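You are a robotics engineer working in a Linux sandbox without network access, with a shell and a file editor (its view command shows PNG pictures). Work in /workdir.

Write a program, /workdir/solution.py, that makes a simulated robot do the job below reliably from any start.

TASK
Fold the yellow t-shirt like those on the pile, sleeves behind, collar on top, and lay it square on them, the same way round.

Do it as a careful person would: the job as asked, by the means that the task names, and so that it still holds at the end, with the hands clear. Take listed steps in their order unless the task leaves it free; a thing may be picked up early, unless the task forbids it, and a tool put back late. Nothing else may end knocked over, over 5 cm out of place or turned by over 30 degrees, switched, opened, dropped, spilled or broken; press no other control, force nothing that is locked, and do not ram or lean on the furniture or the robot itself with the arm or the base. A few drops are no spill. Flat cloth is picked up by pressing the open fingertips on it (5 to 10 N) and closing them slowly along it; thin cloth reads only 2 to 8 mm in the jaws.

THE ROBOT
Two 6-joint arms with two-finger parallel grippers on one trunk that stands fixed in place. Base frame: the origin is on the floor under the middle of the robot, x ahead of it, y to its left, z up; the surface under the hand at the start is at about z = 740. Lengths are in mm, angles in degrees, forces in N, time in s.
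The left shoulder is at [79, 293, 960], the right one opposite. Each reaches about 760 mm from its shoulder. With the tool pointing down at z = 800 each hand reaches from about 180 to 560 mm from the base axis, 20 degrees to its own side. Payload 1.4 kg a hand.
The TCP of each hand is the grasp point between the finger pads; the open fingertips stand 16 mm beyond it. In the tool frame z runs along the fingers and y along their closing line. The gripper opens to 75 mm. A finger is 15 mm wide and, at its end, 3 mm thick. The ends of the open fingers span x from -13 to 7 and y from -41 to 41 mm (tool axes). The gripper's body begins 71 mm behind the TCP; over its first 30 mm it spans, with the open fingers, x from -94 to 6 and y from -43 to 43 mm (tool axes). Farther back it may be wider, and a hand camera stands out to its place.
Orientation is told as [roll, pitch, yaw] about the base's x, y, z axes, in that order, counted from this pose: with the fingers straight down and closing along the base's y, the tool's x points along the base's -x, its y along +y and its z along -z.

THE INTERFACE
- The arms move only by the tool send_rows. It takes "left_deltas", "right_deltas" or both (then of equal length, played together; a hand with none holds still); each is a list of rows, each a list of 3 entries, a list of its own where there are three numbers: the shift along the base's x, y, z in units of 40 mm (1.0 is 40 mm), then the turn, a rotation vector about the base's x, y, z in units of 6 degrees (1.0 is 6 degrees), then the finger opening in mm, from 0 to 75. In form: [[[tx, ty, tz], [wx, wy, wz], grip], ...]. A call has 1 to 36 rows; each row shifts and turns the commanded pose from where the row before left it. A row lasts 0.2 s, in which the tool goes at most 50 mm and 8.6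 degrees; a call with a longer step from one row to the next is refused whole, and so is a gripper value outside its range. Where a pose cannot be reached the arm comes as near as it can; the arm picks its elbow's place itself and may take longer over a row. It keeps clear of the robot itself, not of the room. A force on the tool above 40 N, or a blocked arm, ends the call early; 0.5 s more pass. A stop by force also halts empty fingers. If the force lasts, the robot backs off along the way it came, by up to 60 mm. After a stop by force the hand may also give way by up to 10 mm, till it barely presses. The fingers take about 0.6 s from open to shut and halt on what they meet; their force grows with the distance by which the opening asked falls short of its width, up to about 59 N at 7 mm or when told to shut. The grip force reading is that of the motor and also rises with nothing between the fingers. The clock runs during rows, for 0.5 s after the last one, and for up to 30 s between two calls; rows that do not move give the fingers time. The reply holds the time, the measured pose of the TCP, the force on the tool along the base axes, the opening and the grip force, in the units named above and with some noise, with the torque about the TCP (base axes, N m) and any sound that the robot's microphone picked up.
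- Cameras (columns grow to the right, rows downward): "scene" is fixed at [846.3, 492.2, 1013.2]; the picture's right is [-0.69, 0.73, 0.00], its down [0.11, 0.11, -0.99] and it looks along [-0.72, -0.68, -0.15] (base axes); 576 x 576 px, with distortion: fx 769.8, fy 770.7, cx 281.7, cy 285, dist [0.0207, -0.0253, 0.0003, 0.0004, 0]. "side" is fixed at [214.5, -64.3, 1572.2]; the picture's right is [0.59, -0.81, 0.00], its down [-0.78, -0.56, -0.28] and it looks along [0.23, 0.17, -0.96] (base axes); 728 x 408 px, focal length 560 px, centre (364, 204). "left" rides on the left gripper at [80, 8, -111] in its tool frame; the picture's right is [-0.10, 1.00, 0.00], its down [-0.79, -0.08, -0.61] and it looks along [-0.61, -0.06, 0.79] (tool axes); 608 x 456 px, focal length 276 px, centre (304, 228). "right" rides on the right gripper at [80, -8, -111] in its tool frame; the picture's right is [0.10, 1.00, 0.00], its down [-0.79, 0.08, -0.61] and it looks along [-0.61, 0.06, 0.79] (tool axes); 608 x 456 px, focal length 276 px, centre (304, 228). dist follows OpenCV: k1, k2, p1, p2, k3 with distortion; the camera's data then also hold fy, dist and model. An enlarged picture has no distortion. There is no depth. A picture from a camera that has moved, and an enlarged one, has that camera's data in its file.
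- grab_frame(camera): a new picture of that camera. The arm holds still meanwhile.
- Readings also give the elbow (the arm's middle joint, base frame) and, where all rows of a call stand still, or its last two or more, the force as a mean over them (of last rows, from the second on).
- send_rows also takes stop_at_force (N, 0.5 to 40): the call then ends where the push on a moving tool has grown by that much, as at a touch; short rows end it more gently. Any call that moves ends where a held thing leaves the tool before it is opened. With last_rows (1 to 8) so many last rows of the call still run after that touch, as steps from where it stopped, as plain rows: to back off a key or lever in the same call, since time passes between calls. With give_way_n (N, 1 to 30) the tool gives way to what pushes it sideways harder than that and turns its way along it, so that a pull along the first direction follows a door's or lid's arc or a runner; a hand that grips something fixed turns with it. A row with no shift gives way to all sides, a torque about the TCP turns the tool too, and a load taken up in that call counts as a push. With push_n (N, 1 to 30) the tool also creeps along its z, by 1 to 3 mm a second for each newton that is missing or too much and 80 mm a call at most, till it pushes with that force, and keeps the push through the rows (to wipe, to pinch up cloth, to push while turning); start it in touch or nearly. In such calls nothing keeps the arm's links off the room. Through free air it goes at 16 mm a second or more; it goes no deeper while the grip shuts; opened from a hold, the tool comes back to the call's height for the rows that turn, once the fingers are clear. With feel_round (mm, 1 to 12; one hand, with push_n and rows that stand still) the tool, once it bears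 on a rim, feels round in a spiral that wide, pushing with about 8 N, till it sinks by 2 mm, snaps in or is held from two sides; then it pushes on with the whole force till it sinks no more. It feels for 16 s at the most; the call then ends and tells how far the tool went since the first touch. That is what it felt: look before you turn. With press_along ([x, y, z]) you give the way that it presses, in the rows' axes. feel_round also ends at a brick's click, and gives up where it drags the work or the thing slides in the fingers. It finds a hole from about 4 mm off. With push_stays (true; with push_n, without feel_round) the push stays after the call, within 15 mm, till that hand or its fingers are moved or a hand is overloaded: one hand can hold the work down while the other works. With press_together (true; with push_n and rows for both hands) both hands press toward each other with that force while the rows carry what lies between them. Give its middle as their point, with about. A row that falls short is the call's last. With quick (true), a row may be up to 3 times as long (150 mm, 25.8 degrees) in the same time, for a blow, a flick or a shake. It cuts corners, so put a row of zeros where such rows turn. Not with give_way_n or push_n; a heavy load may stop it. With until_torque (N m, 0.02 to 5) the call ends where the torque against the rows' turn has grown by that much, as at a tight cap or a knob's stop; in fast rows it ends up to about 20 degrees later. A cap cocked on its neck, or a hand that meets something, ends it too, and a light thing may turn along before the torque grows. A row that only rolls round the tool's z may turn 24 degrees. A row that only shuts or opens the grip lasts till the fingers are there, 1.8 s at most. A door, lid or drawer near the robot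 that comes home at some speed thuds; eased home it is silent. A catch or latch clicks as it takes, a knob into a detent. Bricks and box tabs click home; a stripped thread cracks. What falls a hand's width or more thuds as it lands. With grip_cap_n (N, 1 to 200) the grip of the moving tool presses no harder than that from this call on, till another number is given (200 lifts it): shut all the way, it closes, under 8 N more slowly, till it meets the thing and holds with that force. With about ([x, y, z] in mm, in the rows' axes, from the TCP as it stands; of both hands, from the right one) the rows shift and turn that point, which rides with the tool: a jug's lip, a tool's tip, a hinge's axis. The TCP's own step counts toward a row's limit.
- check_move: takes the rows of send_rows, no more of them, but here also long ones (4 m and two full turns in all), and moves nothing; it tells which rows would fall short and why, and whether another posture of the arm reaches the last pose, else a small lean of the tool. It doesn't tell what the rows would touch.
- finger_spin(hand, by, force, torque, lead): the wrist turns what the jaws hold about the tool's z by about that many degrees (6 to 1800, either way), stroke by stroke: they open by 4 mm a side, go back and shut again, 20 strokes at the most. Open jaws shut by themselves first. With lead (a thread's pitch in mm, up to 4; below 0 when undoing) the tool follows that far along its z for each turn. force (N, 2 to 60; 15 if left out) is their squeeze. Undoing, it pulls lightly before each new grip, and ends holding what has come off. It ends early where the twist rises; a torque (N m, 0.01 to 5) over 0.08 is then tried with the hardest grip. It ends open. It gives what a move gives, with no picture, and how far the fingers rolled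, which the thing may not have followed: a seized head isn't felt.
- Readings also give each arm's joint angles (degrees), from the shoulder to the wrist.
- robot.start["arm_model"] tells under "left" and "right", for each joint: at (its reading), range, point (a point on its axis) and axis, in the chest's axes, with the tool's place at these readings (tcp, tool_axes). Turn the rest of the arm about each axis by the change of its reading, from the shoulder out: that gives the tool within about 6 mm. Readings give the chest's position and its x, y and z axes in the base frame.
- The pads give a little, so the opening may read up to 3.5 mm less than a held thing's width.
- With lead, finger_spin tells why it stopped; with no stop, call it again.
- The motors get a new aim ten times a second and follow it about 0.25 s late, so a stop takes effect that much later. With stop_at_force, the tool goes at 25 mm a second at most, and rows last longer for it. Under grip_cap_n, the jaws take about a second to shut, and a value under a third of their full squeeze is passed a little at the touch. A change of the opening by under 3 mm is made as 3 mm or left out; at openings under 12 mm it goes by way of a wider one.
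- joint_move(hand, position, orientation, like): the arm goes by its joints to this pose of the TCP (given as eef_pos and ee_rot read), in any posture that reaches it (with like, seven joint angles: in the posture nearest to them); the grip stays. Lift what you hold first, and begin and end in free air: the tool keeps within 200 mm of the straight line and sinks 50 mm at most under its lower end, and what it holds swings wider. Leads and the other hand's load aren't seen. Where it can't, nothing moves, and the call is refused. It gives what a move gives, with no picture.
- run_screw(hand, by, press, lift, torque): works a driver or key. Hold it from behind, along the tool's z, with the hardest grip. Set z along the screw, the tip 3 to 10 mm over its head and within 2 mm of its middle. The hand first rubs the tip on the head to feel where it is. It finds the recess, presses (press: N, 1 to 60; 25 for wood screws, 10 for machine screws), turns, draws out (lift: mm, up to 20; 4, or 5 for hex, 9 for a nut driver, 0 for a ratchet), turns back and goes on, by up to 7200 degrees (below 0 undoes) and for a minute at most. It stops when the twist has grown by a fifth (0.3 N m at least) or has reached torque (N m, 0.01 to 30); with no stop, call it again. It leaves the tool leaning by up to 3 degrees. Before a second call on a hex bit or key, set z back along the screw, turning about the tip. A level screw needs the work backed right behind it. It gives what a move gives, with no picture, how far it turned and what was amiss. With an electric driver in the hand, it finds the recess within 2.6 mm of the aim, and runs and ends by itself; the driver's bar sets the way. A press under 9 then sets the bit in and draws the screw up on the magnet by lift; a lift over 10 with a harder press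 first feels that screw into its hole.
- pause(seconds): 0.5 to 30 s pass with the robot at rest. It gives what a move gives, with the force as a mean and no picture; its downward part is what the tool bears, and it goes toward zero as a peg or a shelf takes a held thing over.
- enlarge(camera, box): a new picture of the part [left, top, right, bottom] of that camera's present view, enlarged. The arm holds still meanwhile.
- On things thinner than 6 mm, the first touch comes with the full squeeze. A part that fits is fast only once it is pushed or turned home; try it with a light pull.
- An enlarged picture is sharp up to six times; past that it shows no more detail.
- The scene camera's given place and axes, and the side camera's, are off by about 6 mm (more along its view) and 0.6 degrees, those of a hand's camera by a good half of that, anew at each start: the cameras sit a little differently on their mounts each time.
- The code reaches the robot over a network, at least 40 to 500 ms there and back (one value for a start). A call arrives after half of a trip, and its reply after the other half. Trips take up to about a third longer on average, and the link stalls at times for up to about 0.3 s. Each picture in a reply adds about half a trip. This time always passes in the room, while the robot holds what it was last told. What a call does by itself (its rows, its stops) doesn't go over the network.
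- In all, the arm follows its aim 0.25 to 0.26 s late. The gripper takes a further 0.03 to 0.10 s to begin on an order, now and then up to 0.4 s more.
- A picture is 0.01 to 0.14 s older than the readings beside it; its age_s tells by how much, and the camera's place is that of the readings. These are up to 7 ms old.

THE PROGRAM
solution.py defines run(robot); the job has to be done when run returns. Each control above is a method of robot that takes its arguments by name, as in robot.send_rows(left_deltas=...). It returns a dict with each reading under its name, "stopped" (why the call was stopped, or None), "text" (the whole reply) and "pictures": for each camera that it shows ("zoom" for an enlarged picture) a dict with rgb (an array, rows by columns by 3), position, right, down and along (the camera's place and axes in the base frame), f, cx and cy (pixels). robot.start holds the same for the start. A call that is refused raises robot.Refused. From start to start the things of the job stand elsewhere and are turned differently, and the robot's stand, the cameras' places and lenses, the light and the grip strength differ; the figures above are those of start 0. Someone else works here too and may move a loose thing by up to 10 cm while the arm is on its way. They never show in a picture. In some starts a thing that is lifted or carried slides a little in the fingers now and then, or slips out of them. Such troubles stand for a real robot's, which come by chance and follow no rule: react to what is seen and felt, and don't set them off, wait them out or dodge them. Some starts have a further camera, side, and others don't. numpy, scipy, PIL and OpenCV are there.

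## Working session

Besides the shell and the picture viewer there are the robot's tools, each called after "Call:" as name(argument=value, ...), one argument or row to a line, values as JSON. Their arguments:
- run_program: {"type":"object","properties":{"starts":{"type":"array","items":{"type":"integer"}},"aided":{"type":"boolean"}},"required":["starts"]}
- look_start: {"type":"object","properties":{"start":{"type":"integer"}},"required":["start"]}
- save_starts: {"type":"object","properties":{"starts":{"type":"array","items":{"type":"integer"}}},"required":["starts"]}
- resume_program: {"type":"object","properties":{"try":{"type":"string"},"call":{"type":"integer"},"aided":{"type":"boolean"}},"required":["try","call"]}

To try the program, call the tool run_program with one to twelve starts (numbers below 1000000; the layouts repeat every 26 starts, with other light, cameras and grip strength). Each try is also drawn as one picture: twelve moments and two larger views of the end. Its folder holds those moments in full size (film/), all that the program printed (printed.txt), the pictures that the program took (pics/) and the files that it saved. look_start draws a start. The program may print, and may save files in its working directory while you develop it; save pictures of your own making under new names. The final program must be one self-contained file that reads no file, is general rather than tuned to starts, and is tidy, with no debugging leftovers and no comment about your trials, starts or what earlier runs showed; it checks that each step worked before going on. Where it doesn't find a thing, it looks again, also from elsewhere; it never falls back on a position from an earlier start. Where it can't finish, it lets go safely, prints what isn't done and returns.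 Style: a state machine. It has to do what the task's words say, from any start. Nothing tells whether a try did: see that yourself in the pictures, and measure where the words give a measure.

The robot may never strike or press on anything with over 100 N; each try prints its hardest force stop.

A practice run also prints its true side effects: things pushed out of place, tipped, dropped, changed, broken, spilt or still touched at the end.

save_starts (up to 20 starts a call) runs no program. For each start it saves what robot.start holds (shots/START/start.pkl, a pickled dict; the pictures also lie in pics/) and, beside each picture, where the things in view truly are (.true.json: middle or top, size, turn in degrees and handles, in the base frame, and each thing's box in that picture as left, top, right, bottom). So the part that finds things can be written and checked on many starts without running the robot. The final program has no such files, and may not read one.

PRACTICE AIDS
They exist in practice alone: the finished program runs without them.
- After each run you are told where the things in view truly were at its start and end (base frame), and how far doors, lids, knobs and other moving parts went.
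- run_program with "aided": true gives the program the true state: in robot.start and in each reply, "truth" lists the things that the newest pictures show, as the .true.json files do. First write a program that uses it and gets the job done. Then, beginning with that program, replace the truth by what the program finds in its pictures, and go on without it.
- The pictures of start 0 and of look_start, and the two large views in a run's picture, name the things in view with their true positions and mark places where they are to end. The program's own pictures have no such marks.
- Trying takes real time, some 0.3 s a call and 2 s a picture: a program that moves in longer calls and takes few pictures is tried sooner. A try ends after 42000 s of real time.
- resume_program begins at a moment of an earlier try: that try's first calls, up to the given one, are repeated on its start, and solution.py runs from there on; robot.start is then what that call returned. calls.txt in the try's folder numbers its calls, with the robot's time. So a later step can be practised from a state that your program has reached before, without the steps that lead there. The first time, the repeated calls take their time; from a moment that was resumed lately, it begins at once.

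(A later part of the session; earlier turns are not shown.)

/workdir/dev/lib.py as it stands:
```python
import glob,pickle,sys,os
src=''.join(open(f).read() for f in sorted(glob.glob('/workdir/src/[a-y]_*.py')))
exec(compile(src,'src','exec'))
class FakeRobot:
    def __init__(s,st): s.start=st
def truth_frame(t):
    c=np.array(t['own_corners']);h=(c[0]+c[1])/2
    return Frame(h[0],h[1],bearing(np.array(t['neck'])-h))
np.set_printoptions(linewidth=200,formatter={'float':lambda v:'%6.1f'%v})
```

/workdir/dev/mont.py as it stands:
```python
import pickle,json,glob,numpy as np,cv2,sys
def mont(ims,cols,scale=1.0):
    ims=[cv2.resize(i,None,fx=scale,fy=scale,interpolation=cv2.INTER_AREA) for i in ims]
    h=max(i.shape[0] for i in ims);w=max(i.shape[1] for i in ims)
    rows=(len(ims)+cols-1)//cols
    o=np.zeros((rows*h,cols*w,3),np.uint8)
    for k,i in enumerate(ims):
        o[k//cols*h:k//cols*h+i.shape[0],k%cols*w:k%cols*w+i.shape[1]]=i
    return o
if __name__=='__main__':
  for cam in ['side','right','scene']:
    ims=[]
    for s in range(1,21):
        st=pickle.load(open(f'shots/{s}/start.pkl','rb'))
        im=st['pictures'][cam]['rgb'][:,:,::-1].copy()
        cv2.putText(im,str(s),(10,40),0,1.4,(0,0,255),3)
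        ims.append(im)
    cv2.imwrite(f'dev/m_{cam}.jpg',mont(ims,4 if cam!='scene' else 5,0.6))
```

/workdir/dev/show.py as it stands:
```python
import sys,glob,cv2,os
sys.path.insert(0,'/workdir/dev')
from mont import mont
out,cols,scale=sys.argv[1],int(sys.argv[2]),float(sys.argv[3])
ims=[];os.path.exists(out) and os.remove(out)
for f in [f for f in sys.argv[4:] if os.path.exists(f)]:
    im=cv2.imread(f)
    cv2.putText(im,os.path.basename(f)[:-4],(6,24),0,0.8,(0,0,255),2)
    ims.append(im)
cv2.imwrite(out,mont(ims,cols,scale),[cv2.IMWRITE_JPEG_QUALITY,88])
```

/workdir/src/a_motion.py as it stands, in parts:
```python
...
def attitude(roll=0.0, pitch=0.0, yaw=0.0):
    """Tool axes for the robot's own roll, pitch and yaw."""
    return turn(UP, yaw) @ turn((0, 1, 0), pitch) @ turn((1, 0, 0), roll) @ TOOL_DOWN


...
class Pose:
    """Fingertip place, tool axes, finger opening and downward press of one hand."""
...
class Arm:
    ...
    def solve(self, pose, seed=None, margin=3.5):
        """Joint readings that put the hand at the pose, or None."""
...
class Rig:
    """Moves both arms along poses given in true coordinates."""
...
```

View /workdir/dev/v.jpg

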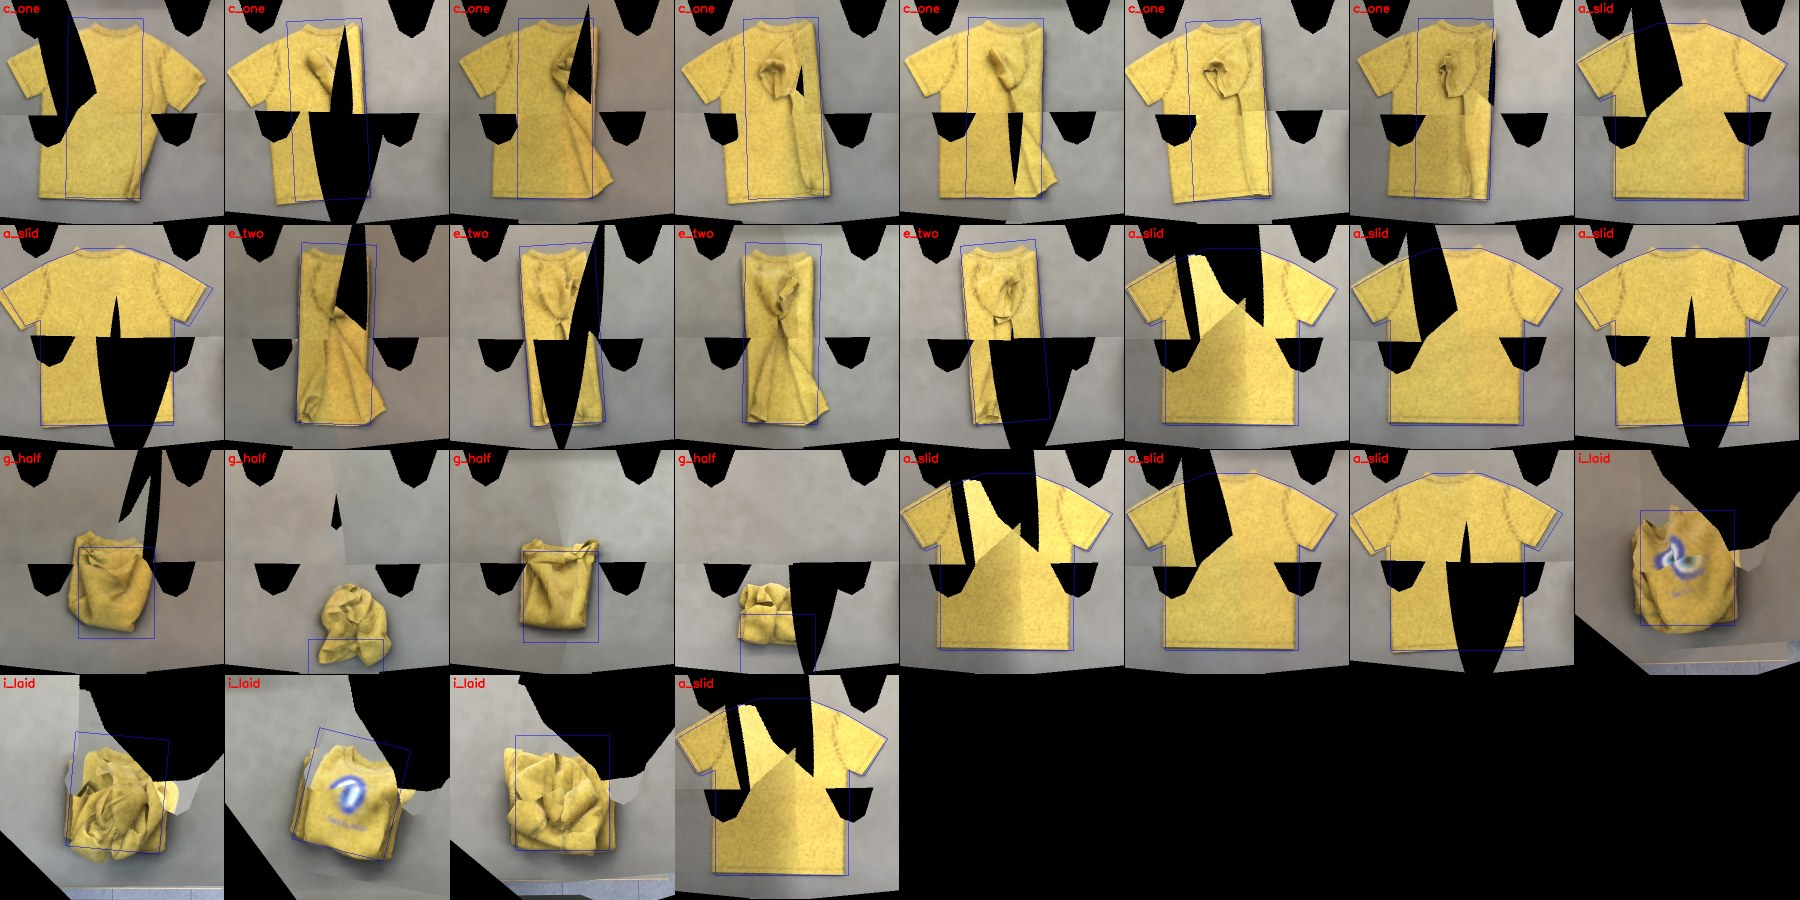

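```bash
cd /workdir/runs; for s in 4 39 72 88 108 143 176; do echo == $s; grep -B1 -A1 "fold allowed" 013_start$s/out.txt | grep "#" | grep -o " [lr] \[[^]]*\]\| g[0-9.]*\|#[0-9]*" | tr '\n' ' '; echo; done;  sed -n '/after slide/,/c_one/p' 013_start108/out.txt | cut -c1-200;  cd 013_start108; python3 ../../dev/show.py ../../dev/v.jpg 4 0.7 b3h.jpg d3h.jpg e_two.jpg f1.jpg f2.jpg f3.jpg g_half.jpg h0.jpg h1.jpg h2.jpg h3.jpg h4.jpg
```

```text
== 4
#44  r [580.9 -221.3 758.1]  g0.0 #46  l [273.8 -42.7 768.3]  g2.2  r [584.2 30.9 761.0]  g0.0 
== 39
#45  r [582.2 -187.7 759.8]  g3.9 #47  l [279.2 -53.7 773.5]  g1.8  r [576.3 27.9 772.3]  g3.9 
== 72
#42  r [563.1 -217.6 756.5]  g1.7 #44  l [276.3 -38.2 770.4]  g0.0  r [575.2 9.8 762.0]  g1.7 #67  l [579.1 208.4 758.7]  g4.6 #69  l [572.7 -19.8 772.3]  g4.6  r [289.4 50.4 756.6]  g2.0 
== 88
#45  r [578.4 -224.3 756.8]  g1.6 #47  l [283.0 -48.9 758.8]  g1.8  r [570.0 36.7 761.5]  g1.6 #71  l [552.9 240.2 757.1]  g1.8 #73  l [572.6 -18.4 760.5]  g1.8  r [271.3 33.1 758.0]  g3.0 
== 108
#41  r [565.3 -197.6 757.8]  g4.3 #43  l [288.2 -42.1 763.7]  g0.0  r [580.0 14.0 768.9]  g4.1 #65  l [579.2 215.5 761.8]  g4.6 #67  l [575.0 -6.9 776.8]  g4.3  r [300.1 68.8 766.3]  g1.9 
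== 143
#45  r [589.6 -197.0 759.6]  g4.0 #47  l [278.6 -42.4 769.1]  g0.0  r [582.4 34.1 771.5]  g4.0 #71  l [574.7 229.9 760.9]  g3.8 #73  l [586.5 -2.9 773.8]  g3.8  r [295.0 46.3 761.6]  g1.8 
== 176
#45  r [564.2 -232.2 756.1]  g2.2 #47  l [280.7 -42.0 776.2]  g3.0  r [575.9 24.3 758.6]  g1.9 
after slide 0.8644859813084113 [264.8 21.1 0.0] -0.7835610165540001 truth [268.5 20.5 0.0] -1.3907226178650043
  #31 send_ t=32.7 l [272.3 -141.5 824.5] [0.3 -7.3 -50.5] g28.1 F[-3.3 6.0 -0.8] r [390.5 -330.4 920.9] [0.6 0.3 -1.7] g28.1 F[3.0 -0.3 0.4]  
hem ok True 1.9999999999999472
  #33 send_ t=33.5 l [275.0 -144.1 794.4] [0.3 -6.0 -50.7] g28.1 F[-3.6 5.4 -0.2]  
  #34 send_ t=34.9 l [273.9 -140.5 764.1] [0.1 -4.5 -50.5] g28.1 F[-0.5 3.2 4.9]  
  #35 send_ t=35.6 l [274.4 -140.6 764.4] [0.1 -4.6 -50.4] g28.1 F[1.5 -0.9 5.7]  
  #36 send_ t=37.8 l [276.4 -139.8 764.3] [-1.8 -5.3 -50.4] g0.0 F[0.8 -5.2 5.8]  
  #37 send_ t=39.9 l [286.6 -129.5 769.7] [-17.7 -24.3 -46.7] g0.0 F[0.4 -2.6 2.2] r [566.0 -201.6 819.2] [1.5 -13.6 -32.8] g28.1 F[-6.4 -2.3 -0.7]  
  #38 send_ t=40.6 r [569.5 -202.4 792.1] [1.0 -12.2 -34.3] g28.1 F[-6.2 -1.2 -0.3]  
  #39 send_ t=41.8 r [559.0 -205.0 758.2] [-0.6 -10.1 -33.9] g28.1 F[0.5 -0.4 7.5]  
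  #40 send_ t=42.5 r [559.3 -204.7 757.7] [-0.6 -10.0 -33.9] g27.9 F[-2.7 0.2 8.4]  
  #41 send_ t=44.7 r [565.3 -197.6 757.8] [-1.2 -9.7 -34.0] g4.3 F[-6.7 -2.7 6.9]  
fold allowed True
  #43 send_ t=49.1 l [288.2 -42.1 763.7] [-46.0 8.5 9.5] g0.0 F[1.1 -0.7 2.8] r [580.0 14.0 768.9] [1.0 -32.7 27.2] g4.1 F[0.1 0.6 1.5]  
  #46 send_ t=51.0 l [290.1 -24.0 813.4] [-47.1 8.5 9.6] g28.1 F[1.6 -0.6 -0.6] r [563.7 5.2 811.8] [1.0 -32.4 27.7] g28.1 F[4.9 2.1 0.4]  
  #47 send_ t=53.6 l [310.9 158.7 965.5] [-2.1 -4.1 -3.8] g0.0 F[-0.8 -0.3 -1.3] r [304.6 -172.0 965.5] [0.6 -0.1 -0.8] g0.0 F[2.2 1.8 1.4]  
  #50 send_ t=55.6 l [516.0 178.5 943.4] [-0.1 -19.8 0.9] g0.0 F[-3.8 0.8 -1.4] r [512.5 -192.0 938.7] [1.5 -16.4 -6.6] g0.0 F[-5.4 -1.4 -2.2]  
TRUTH c_one [[307.0, -116.0, 742.0], [272.0, 177.0, 742.0], [623.0, 253.0, 742.0], [627.0, 42.0, 765.0]] [696.0, -3.0, 742.0] 770.0 0.79
```

View /workdir/dev/v.jpg

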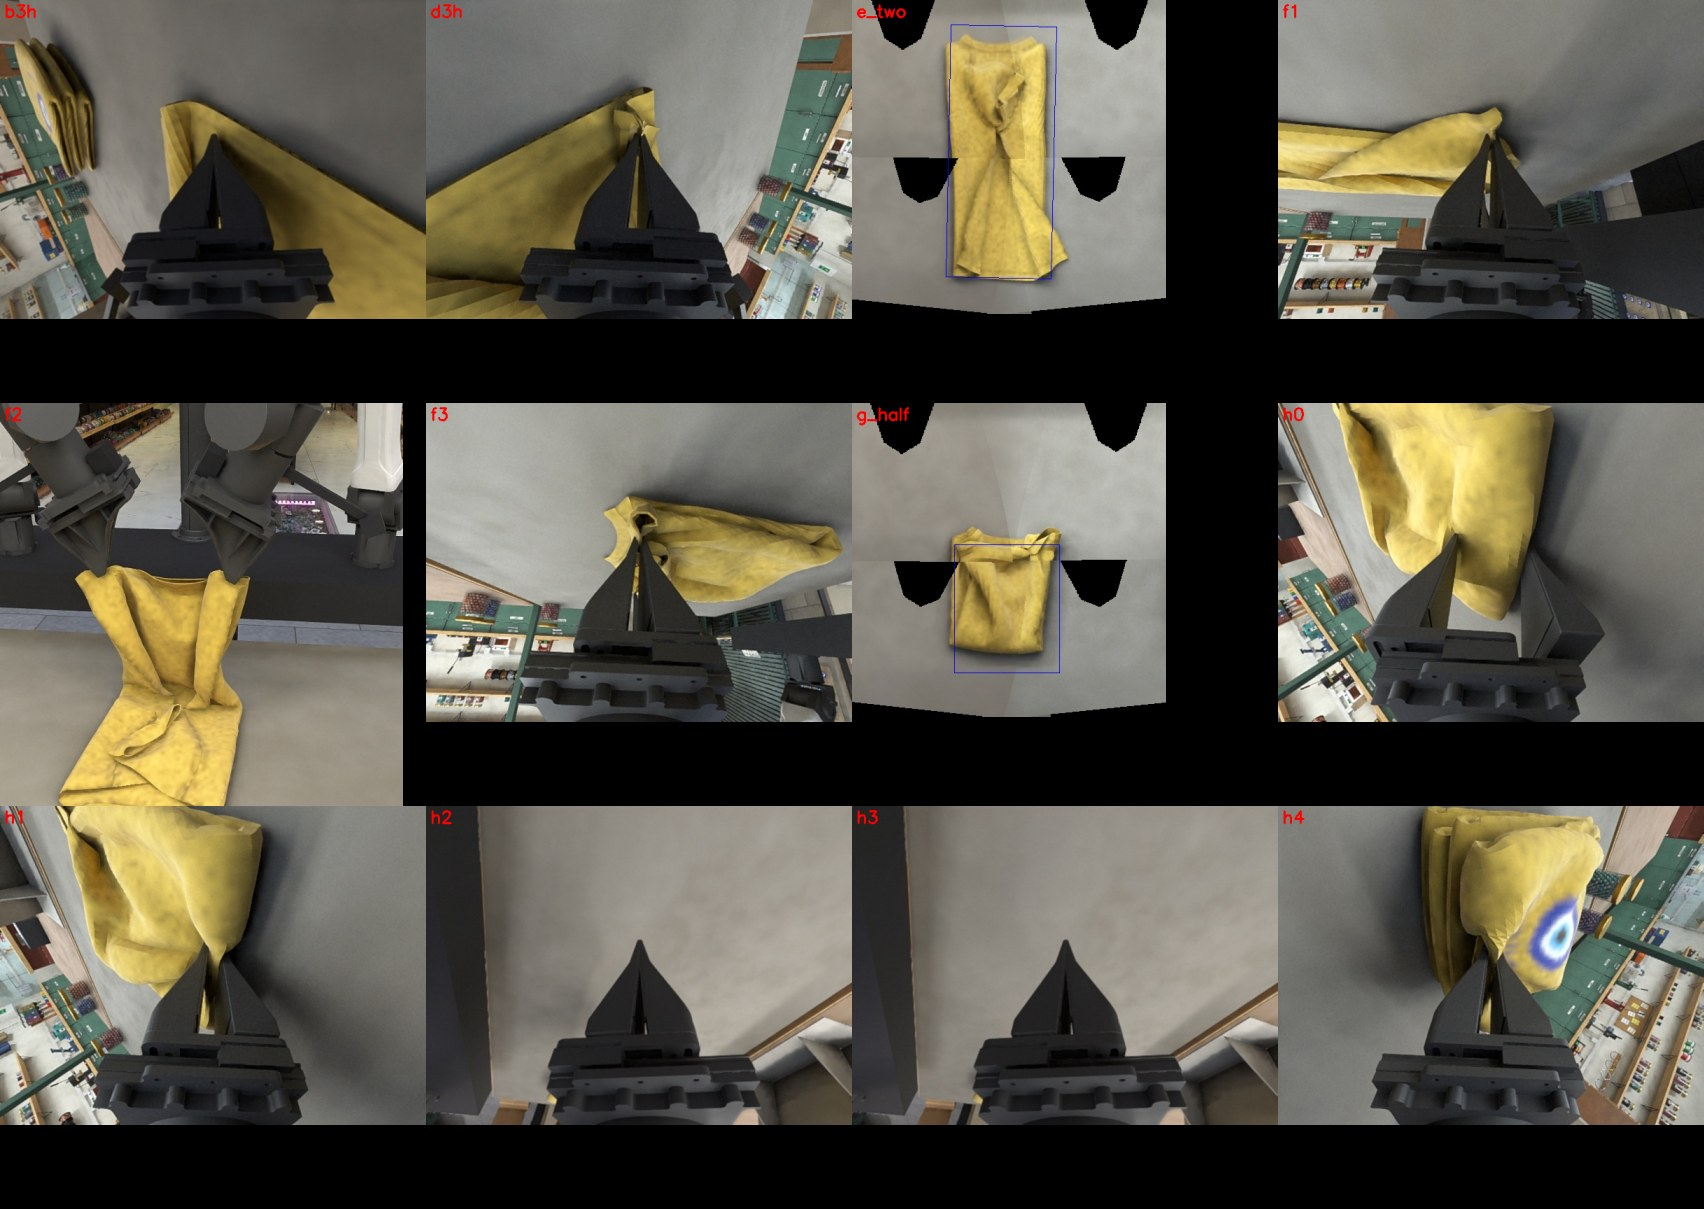

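```bash
cd /workdir/dev; cat > t_mask.py <<'E'
from lib import *
from mont import mont
ims=[]
for s in (39,143):
    for name,q,e,rgb,fo,ce,mp,ma,clear in pickle.load(open(f'../runs/013_start{s}/v_c_one.pkl','rb')):
        im=rgb[...,::-1].copy();im[clear==0]=im[clear==0]*.6+(0,0,100);ims.append(im[::-1,::-1])
cv2.imwrite('v.jpg',mont(ims,4,.6))
st=pickle.load(open('/workdir/shots/1/start.pkl','rb'));rig=Rig(FakeRobot(st));L=rig.left
for lean in (10,15,20,25):
    print(lean,[(x,max([z for z in range(850,1100,5) if L.solve(Pose((x,105,z),attitude(0,-lean,-90),0),L.zero,6) is not None] or [0])) for x in (340,380,420,440,460,480,500)])
E
python3 t_mask.py; cd ../runs;  for s in 72 108; do sed -n '/^strip/,$p' 013_start$s/out.txt | grep "#" | cut -c1-180 | awk 'NR==6||NR==7||NR==8||NR==9||NR>=17&&NR<=26'; done
```

```text
10 [(340, 1005), (380, 990), (420, 970), (440, 955), (460, 940), (480, 920), (500, 900)]
15 [(340, 1015), (380, 1005), (420, 985), (440, 970), (460, 955), (480, 940), (500, 915)]
20 [(340, 1030), (380, 1015), (420, 995), (440, 985), (460, 970), (480, 955), (500, 935)]
25 [(340, 1045), (380, 1030), (420, 1010), (440, 1000), (460, 985), (480, 965), (500, 950)]
  #84 send_ t=95.6 r [277.6 -106.9 755.8] [5.3 -26.4 89.3] g31.7 F[-4.0 -4.0 13.8]  
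  #85 send_ t=97.8 l [274.6 71.3 764.0] [-3.5 -32.2 -83.8] g2.3 F[-3.6 2.6 12.8] r [291.7 -102.9 755.1] [5.9 -27.0 89.0] g1.7 F[-4.5 -2.4 11.6]  
  #87 send_ t=101.1 l [244.7 86.6 997.3] [-0.1 -34.2 -91.3] g2.3 F[1.3 0.7 -2.4] r [246.4 -86.0 989.9] [2.5 -28.1 85.0] g1.7 F[0.7 -0.9 -2.3]  
  #88 send_ t=102.7 l [349.3 88.9 949.9] [-11.3 -32.5 -84.7] g2.3 F[-3.1 0.4 -1.6] r [345.1 -87.0 945.0] [13.8 -25.8 79.5] g1.7 F[-3.5 -0.4 -2.3]  
  #106 send_ t=120.7 r [322.8 -8.1 789.6] [-19.5 2.0 82.9] g49.5 F[0.1 -0.4 -0.7]  
  #107 send_ t=121.8 r [320.4 -10.3 766.2] [-19.3 2.6 82.9] g49.5 F[-0.7 -0.7 8.4]  
  #108 send_ t=122.8 r [320.7 -10.1 766.1] [-19.0 2.8 82.8] g49.5 F[-2.9 -4.3 6.5]  
  #109 send_ t=124.4 r [324.6 -11.3 764.9] [-15.4 3.6 83.6] g49.8 F[-7.2 -2.6 6.7]  
  #111 send_ t=126.8 r [331.0 -8.2 761.6] [-21.9 2.0 82.7] g6.3 F[2.0 1.4 4.7]  
  #113 send_ t=130.1 r [370.4 -72.1 1021.3] [-23.3 1.1 82.7] g4.0 F[-0.1 0.8 -2.1]  
  #115 send_ t=136.8 r [514.6 -451.0 1041.5] [21.5 0.8 -93.1] g3.6 F[-5.4 2.4 -3.7]  
  #119 send_ t=140.8 r [289.5 -443.1 819.6] [47.0 4.5 -93.8] g3.6 F[1.7 0.8 1.9]  
  #121 send_ t=142.7 r [269.0 -451.4 865.8] [48.6 2.4 -94.0] g28.4 F[0.5 1.3 -0.8]  
  #122 send_ t=143.6 r [268.6 -451.6 925.8] [49.3 1.2 -93.1] g28.4 F[1.3 1.5 -0.7]  
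  #82 send_ t=92.8 r [282.5 -80.3 758.7] [2.7 -29.2 91.2] g31.7 F[-3.1 -3.7 17.1]  
  #83 send_ t=95.0 l [293.3 69.8 766.6] [3.7 -31.2 -91.9] g3.4 F[-2.8 2.1 12.8] r [299.7 -75.0 758.9] [3.0 -29.8 91.2] g2.6 F[-3.7 -1.1 10.6]  
  #85 send_ t=98.4 l [250.7 85.3 999.3] [6.1 -32.1 -96.9] g3.3 F[1.1 0.3 -2.0] r [249.6 -65.8 993.6] [0.6 -31.1 88.6] g2.6 F[0.1 -0.6 -2.0]  
  #86 send_ t=100.0 l [358.1 85.8 951.2] [-4.5 -30.6 -91.3] g3.3 F[-3.5 0.2 -1.2] r [355.5 -66.5 949.6] [11.2 -29.5 83.0] g2.6 F[-3.4 -1.6 -1.3]  
  #106 send_ t=118.1 r [319.7 24.3 798.7] [-39.3 -0.9 83.8] g49.6 F[0.2 -2.4 0.5]  
  #107 send_ t=119.3 r [314.2 16.2 770.6] [-38.4 0.5 83.7] g49.4 F[-1.6 -0.6 4.8]  
  #108 send_ t=120.0 r [314.8 16.3 770.6] [-38.3 1.0 83.8] g49.4 F[-4.1 -5.1 5.7]  
  #109 send_ t=121.8 r [335.5 23.4 769.9] [-36.7 0.4 85.5] g49.6 F[-8.7 -2.8 9.3]  
  #111 send_ t=124.2 r [336.3 23.2 757.7] [-40.2 -1.7 83.6] g7.3 F[0.8 -0.5 5.5]  
  #113 send_ t=127.5 r [376.0 -48.6 1030.1] [-25.4 -1.3 83.5] g6.6 F[-2.2 -2.4 -2.4]  
  #115 send_ t=134.2 r [554.1 -436.2 1050.5] [24.7 0.0 -104.1] g3.9 F[-5.2 2.3 -3.5]  
  #119 send_ t=138.3 r [342.2 -378.9 830.0] [46.2 0.5 -104.7] g3.9 F[1.7 0.7 2.8]  
  #121 send_ t=140.1 r [323.9 -376.7 874.5] [48.2 -0.5 -105.1] g27.7 F[1.1 0.0 0.8]  
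  #122 send_ t=141.3 r [318.5 -373.3 932.7] [47.0 0.0 -104.8] g27.7 F[0.4 1.3 -2.7]  
```

View /workdir/dev/v.jpg

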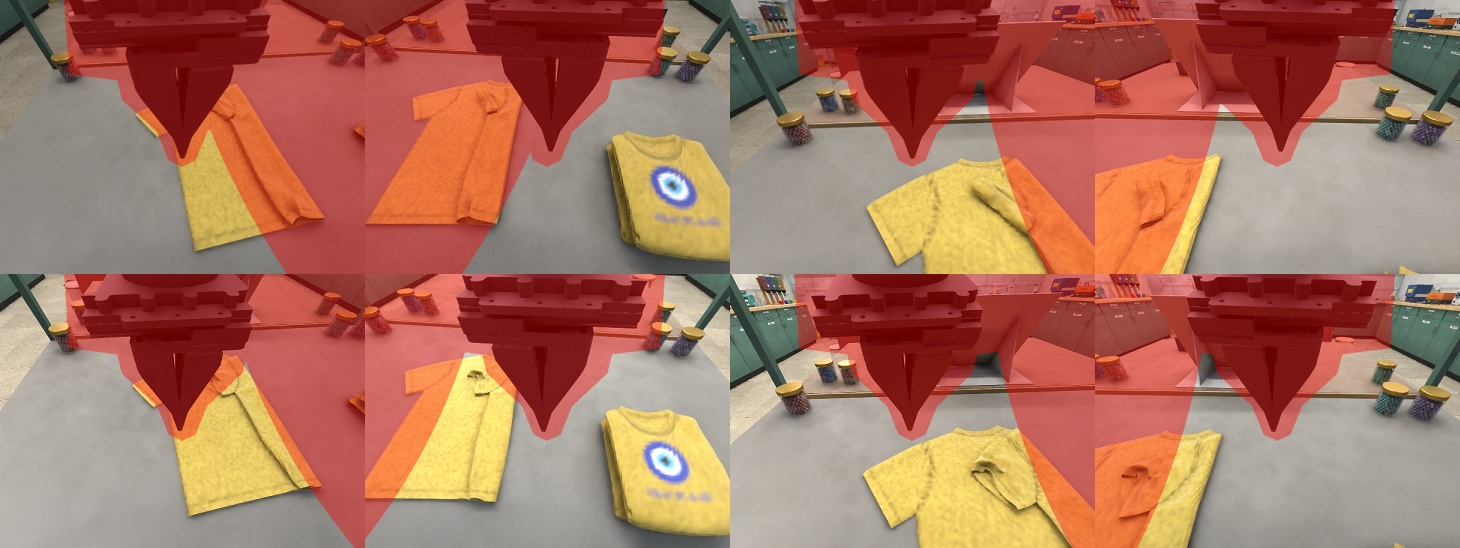

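```bash
cd /workdir; ls -la . src dev runs | head -150; wc -l src/*.py dev/*.py
```

```text
.:
total 80
drwxr-xr-x  9 agent agent  4096 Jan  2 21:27 .
drwxr-xr-x 22 root  root   4096 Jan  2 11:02 ..
drwxr-xr-x  2 agent agent  4096 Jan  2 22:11 __pycache__
drwxr-xr-x  3 agent agent  4096 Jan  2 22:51 dev
drwxr-xr-x  2 agent agent  4096 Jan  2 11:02 pics
drwxr-xr-x 55 agent agent  4096 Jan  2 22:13 runs
drwxr-xr-x 36 agent agent  4096 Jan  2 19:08 shots
-rw-r--r--  1 agent agent 44685 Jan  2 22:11 solution.py
drwxr-xr-x  2 agent agent  4096 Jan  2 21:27 src
drwxr-xr-x  3 agent agent  4096 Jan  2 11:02 start0

dev:
total 4968
drwxr-xr-x 3 agent agent    4096 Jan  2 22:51 .
drwxr-xr-x 9 agent agent    4096 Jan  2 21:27 ..
drwxr-xr-x 2 agent agent    4096 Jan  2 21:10 __pycache__
-rwxr-xr-x 1 agent agent     161 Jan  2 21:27 build.sh
-rw-r--r-- 1 agent agent    3365 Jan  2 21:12 camfit.py
-rw-r--r-- 1 agent agent    2629 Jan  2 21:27 dbg.py
-rw-r--r-- 1 agent agent    3283 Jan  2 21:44 dry.py
-rw-r--r-- 1 agent agent    4478 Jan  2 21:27 e1.py
-rw-r--r-- 1 agent agent    1617 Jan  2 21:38 e2.py
-rw-r--r-- 1 agent agent    6682 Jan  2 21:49 e3.py
-rw-r--r-- 1 agent agent    1782 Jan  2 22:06 e4.py
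-rw-r--r-- 1 agent agent    9541 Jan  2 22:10 e5.py
-rw-r--r-- 1 agent agent     664 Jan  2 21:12 fric.py
-rw-r--r-- 1 agent agent 2514117 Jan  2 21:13 gf.pkl
-rw-r--r-- 1 agent agent    4273 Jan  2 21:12 globfit.py
-rw-r--r-- 1 agent agent    2335 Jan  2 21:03 kin.py
-rw-r--r-- 1 agent agent     394 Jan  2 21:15 lib.py
-rw-r--r-- 1 agent agent  661613 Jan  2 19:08 m_right.jpg
-rw-r--r-- 1 agent agent  829492 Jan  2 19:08 m_scene.jpg
-rw-r--r-- 1 agent agent  700431 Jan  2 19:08 m_side.jpg
-rw-r--r-- 1 agent agent     791 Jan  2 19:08 mont.py
-rw-r--r-- 1 agent agent     791 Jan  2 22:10 piles.pkl
-rw-r--r-- 1 agent agent     423 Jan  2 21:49 show.py
-rw-r--r-- 1 agent agent    1133 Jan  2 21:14 stiff.py
-rw-r--r-- 1 agent agent     880 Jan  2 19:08 survey.py
-rw-r--r-- 1 agent agent     993 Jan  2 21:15 t_cal.py
-rw-r--r-- 1 agent agent     596 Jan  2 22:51 t_mask.py
-rw-r--r-- 1 agent agent     965 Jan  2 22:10 t_pile.py
-rw-r--r-- 1 agent agent     760 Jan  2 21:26 t_reach.py
-rw-r--r-- 1 agent agent    1178 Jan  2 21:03 tpl.py
-rw-r--r-- 1 agent agent    1069 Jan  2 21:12 tplfit.py
-rw-r--r-- 1 agent agent  237099 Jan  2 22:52 v.jpg
-rw-r--r-- 1 agent agent    3307 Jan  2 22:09 x_slide.py

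runs:
total 220
drwxr-xr-x 55 agent agent 4096 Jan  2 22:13 .
drwxr-xr-x  9 agent agent 4096 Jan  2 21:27 ..
drwxr-xr-x  3 agent agent 4096 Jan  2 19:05 002_start1
drwxr-xr-x  4 agent agent 4096 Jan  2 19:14 004_start0
drwxr-xr-x  4 agent agent 4096 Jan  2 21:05 005_start0
drwxr-xr-x  4 agent agent 4096 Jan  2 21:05 005_start26
drwxr-xr-x  4 agent agent 4096 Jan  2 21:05 005_start30
drwxr-xr-x  4 agent agent 4096 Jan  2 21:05 005_start4
drwxr-xr-x  4 agent agent 4096 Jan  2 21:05 005_start52
drwxr-xr-x  4 agent agent 4096 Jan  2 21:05 005_start78
drwxr-xr-x  4 agent agent 4096 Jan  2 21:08 006_start0
drwxr-xr-x  4 agent agent 4096 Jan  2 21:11 007_start1
drwxr-xr-x  4 agent agent 4096 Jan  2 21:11 007_start13
drwxr-xr-x  4 agent agent 4096 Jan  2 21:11 007_start20
drwxr-xr-x  4 agent agent 4096 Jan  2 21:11 007_start23
drwxr-xr-x  4 agent agent 4096 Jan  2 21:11 007_start24
drwxr-xr-x  4 agent agent 4096 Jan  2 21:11 007_start3
drwxr-xr-x  4 agent agent 4096 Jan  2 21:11 007_start7
drwxr-xr-x  4 agent agent 4096 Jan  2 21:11 007_start8
drwxr-xr-x  4 agent agent 4096 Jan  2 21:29 008_start313
drwxr-xr-x  4 agent agent 4096 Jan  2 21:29 008_start339
drwxr-xr-x  4 agent agent 4096 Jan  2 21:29 008_start365
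drwxr-xr-x  4 agent agent 4096 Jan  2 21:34 008_start391
drwxr-xr-x  4 agent agent 4096 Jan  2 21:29 008_start417
drwxr-xr-x  4 agent agent 4096 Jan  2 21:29 008_start443
drwxr-xr-x  4 agent agent 4096 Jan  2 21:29 008_start469
drwxr-xr-x  4 agent agent 4096 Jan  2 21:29 008_start495
drwxr-xr-x  4 agent agent 4096 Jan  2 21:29 008_start531
drwxr-xr-x  4 agent agent 4096 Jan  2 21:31 008_start554
drwxr-xr-x  4 agent agent 4096 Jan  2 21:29 008_start583
drwxr-xr-x  4 agent agent 4096 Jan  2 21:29 008_start606
drwxr-xr-x  4 agent agent 4096 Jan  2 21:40 009_start0
drwxr-xr-x  4 agent agent 4096 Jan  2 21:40 009_start1
drwxr-xr-x  4 agent agent 4096 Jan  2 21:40 009_start2
drwxr-xr-x  4 agent agent 4096 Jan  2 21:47 010_start1
drwxr-xr-x  4 agent agent 4096 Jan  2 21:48 010_start106
drwxr-xr-x  4 agent agent 4096 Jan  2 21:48 010_start142
drwxr-xr-x  4 agent agent 4096 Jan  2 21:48 010_start34
drwxr-xr-x  4 agent agent 4096 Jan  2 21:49 010_start63
drwxr-xr-x  4 agent agent 4096 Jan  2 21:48 010_start90
drwxr-xr-x  4 agent agent 4096 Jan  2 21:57 011_start1
drwxr-xr-x  4 agent agent 4096 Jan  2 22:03 011_start106
drwxr-xr-x  4 agent agent 4096 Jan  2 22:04 011_start142
drwxr-xr-x  4 agent agent 4096 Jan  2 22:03 011_start34
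drwxr-xr-x  4 agent agent 4096 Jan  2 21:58 011_start63
drwxr-xr-x  4 agent agent 4096 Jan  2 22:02 011_start90
drwxr-xr-x  4 agent agent 4096 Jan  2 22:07 012_start2
drwxr-xr-x  4 agent agent 4096 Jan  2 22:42 013_start108
drwxr-xr-x  4 agent agent 4096 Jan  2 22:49 013_start143
drwxr-xr-x  4 agent agent 4096 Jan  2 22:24 013_start176
drwxr-xr-x  4 agent agent 4096 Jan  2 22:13 013_start192
drwxr-xr-x  4 agent agent 4096 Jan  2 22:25 013_start39
drwxr-xr-x  4 agent agent 4096 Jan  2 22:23 013_start4
drwxr-xr-x  4 agent agent 4096 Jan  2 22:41 013_start72
drwxr-xr-x  4 agent agent 4096 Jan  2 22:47 013_start88

src:
total 44
drwxr-xr-x 2 agent agent  4096 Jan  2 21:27 .
drwxr-xr-x 9 agent agent  4096 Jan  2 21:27 ..
-rw-r--r-- 1 agent agent 14433 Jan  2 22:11 a_motion.py
-rw-r--r-- 1 agent agent 13227 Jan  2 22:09 b_vision.py
-rw-r--r-- 1 agent agent  1548 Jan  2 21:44 c_skills.py
  316 src/a_motion.py
  246 src/b_vision.py
   41 src/c_skills.py
   60 dev/camfit.py
   46 dev/dbg.py
   47 dev/dry.py
   82 dev/e1.py
   35 dev/e2.py
  111 dev/e3.py
   37 dev/e4.py
  151 dev/e5.py
   14 dev/fric.py
   69 dev/globfit.py
   50 dev/kin.py
    9 dev/lib.py
   18 dev/mont.py
   10 dev/show.py
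   21 dev/stiff.py
   14 dev/survey.py
   17 dev/t_cal.py
   10 dev/t_mask.py
   19 dev/t_pile.py
   19 dev/t_reach.py
   20 dev/tpl.py
   17 dev/tplfit.py
   54 dev/x_slide.py
 1533 total
```

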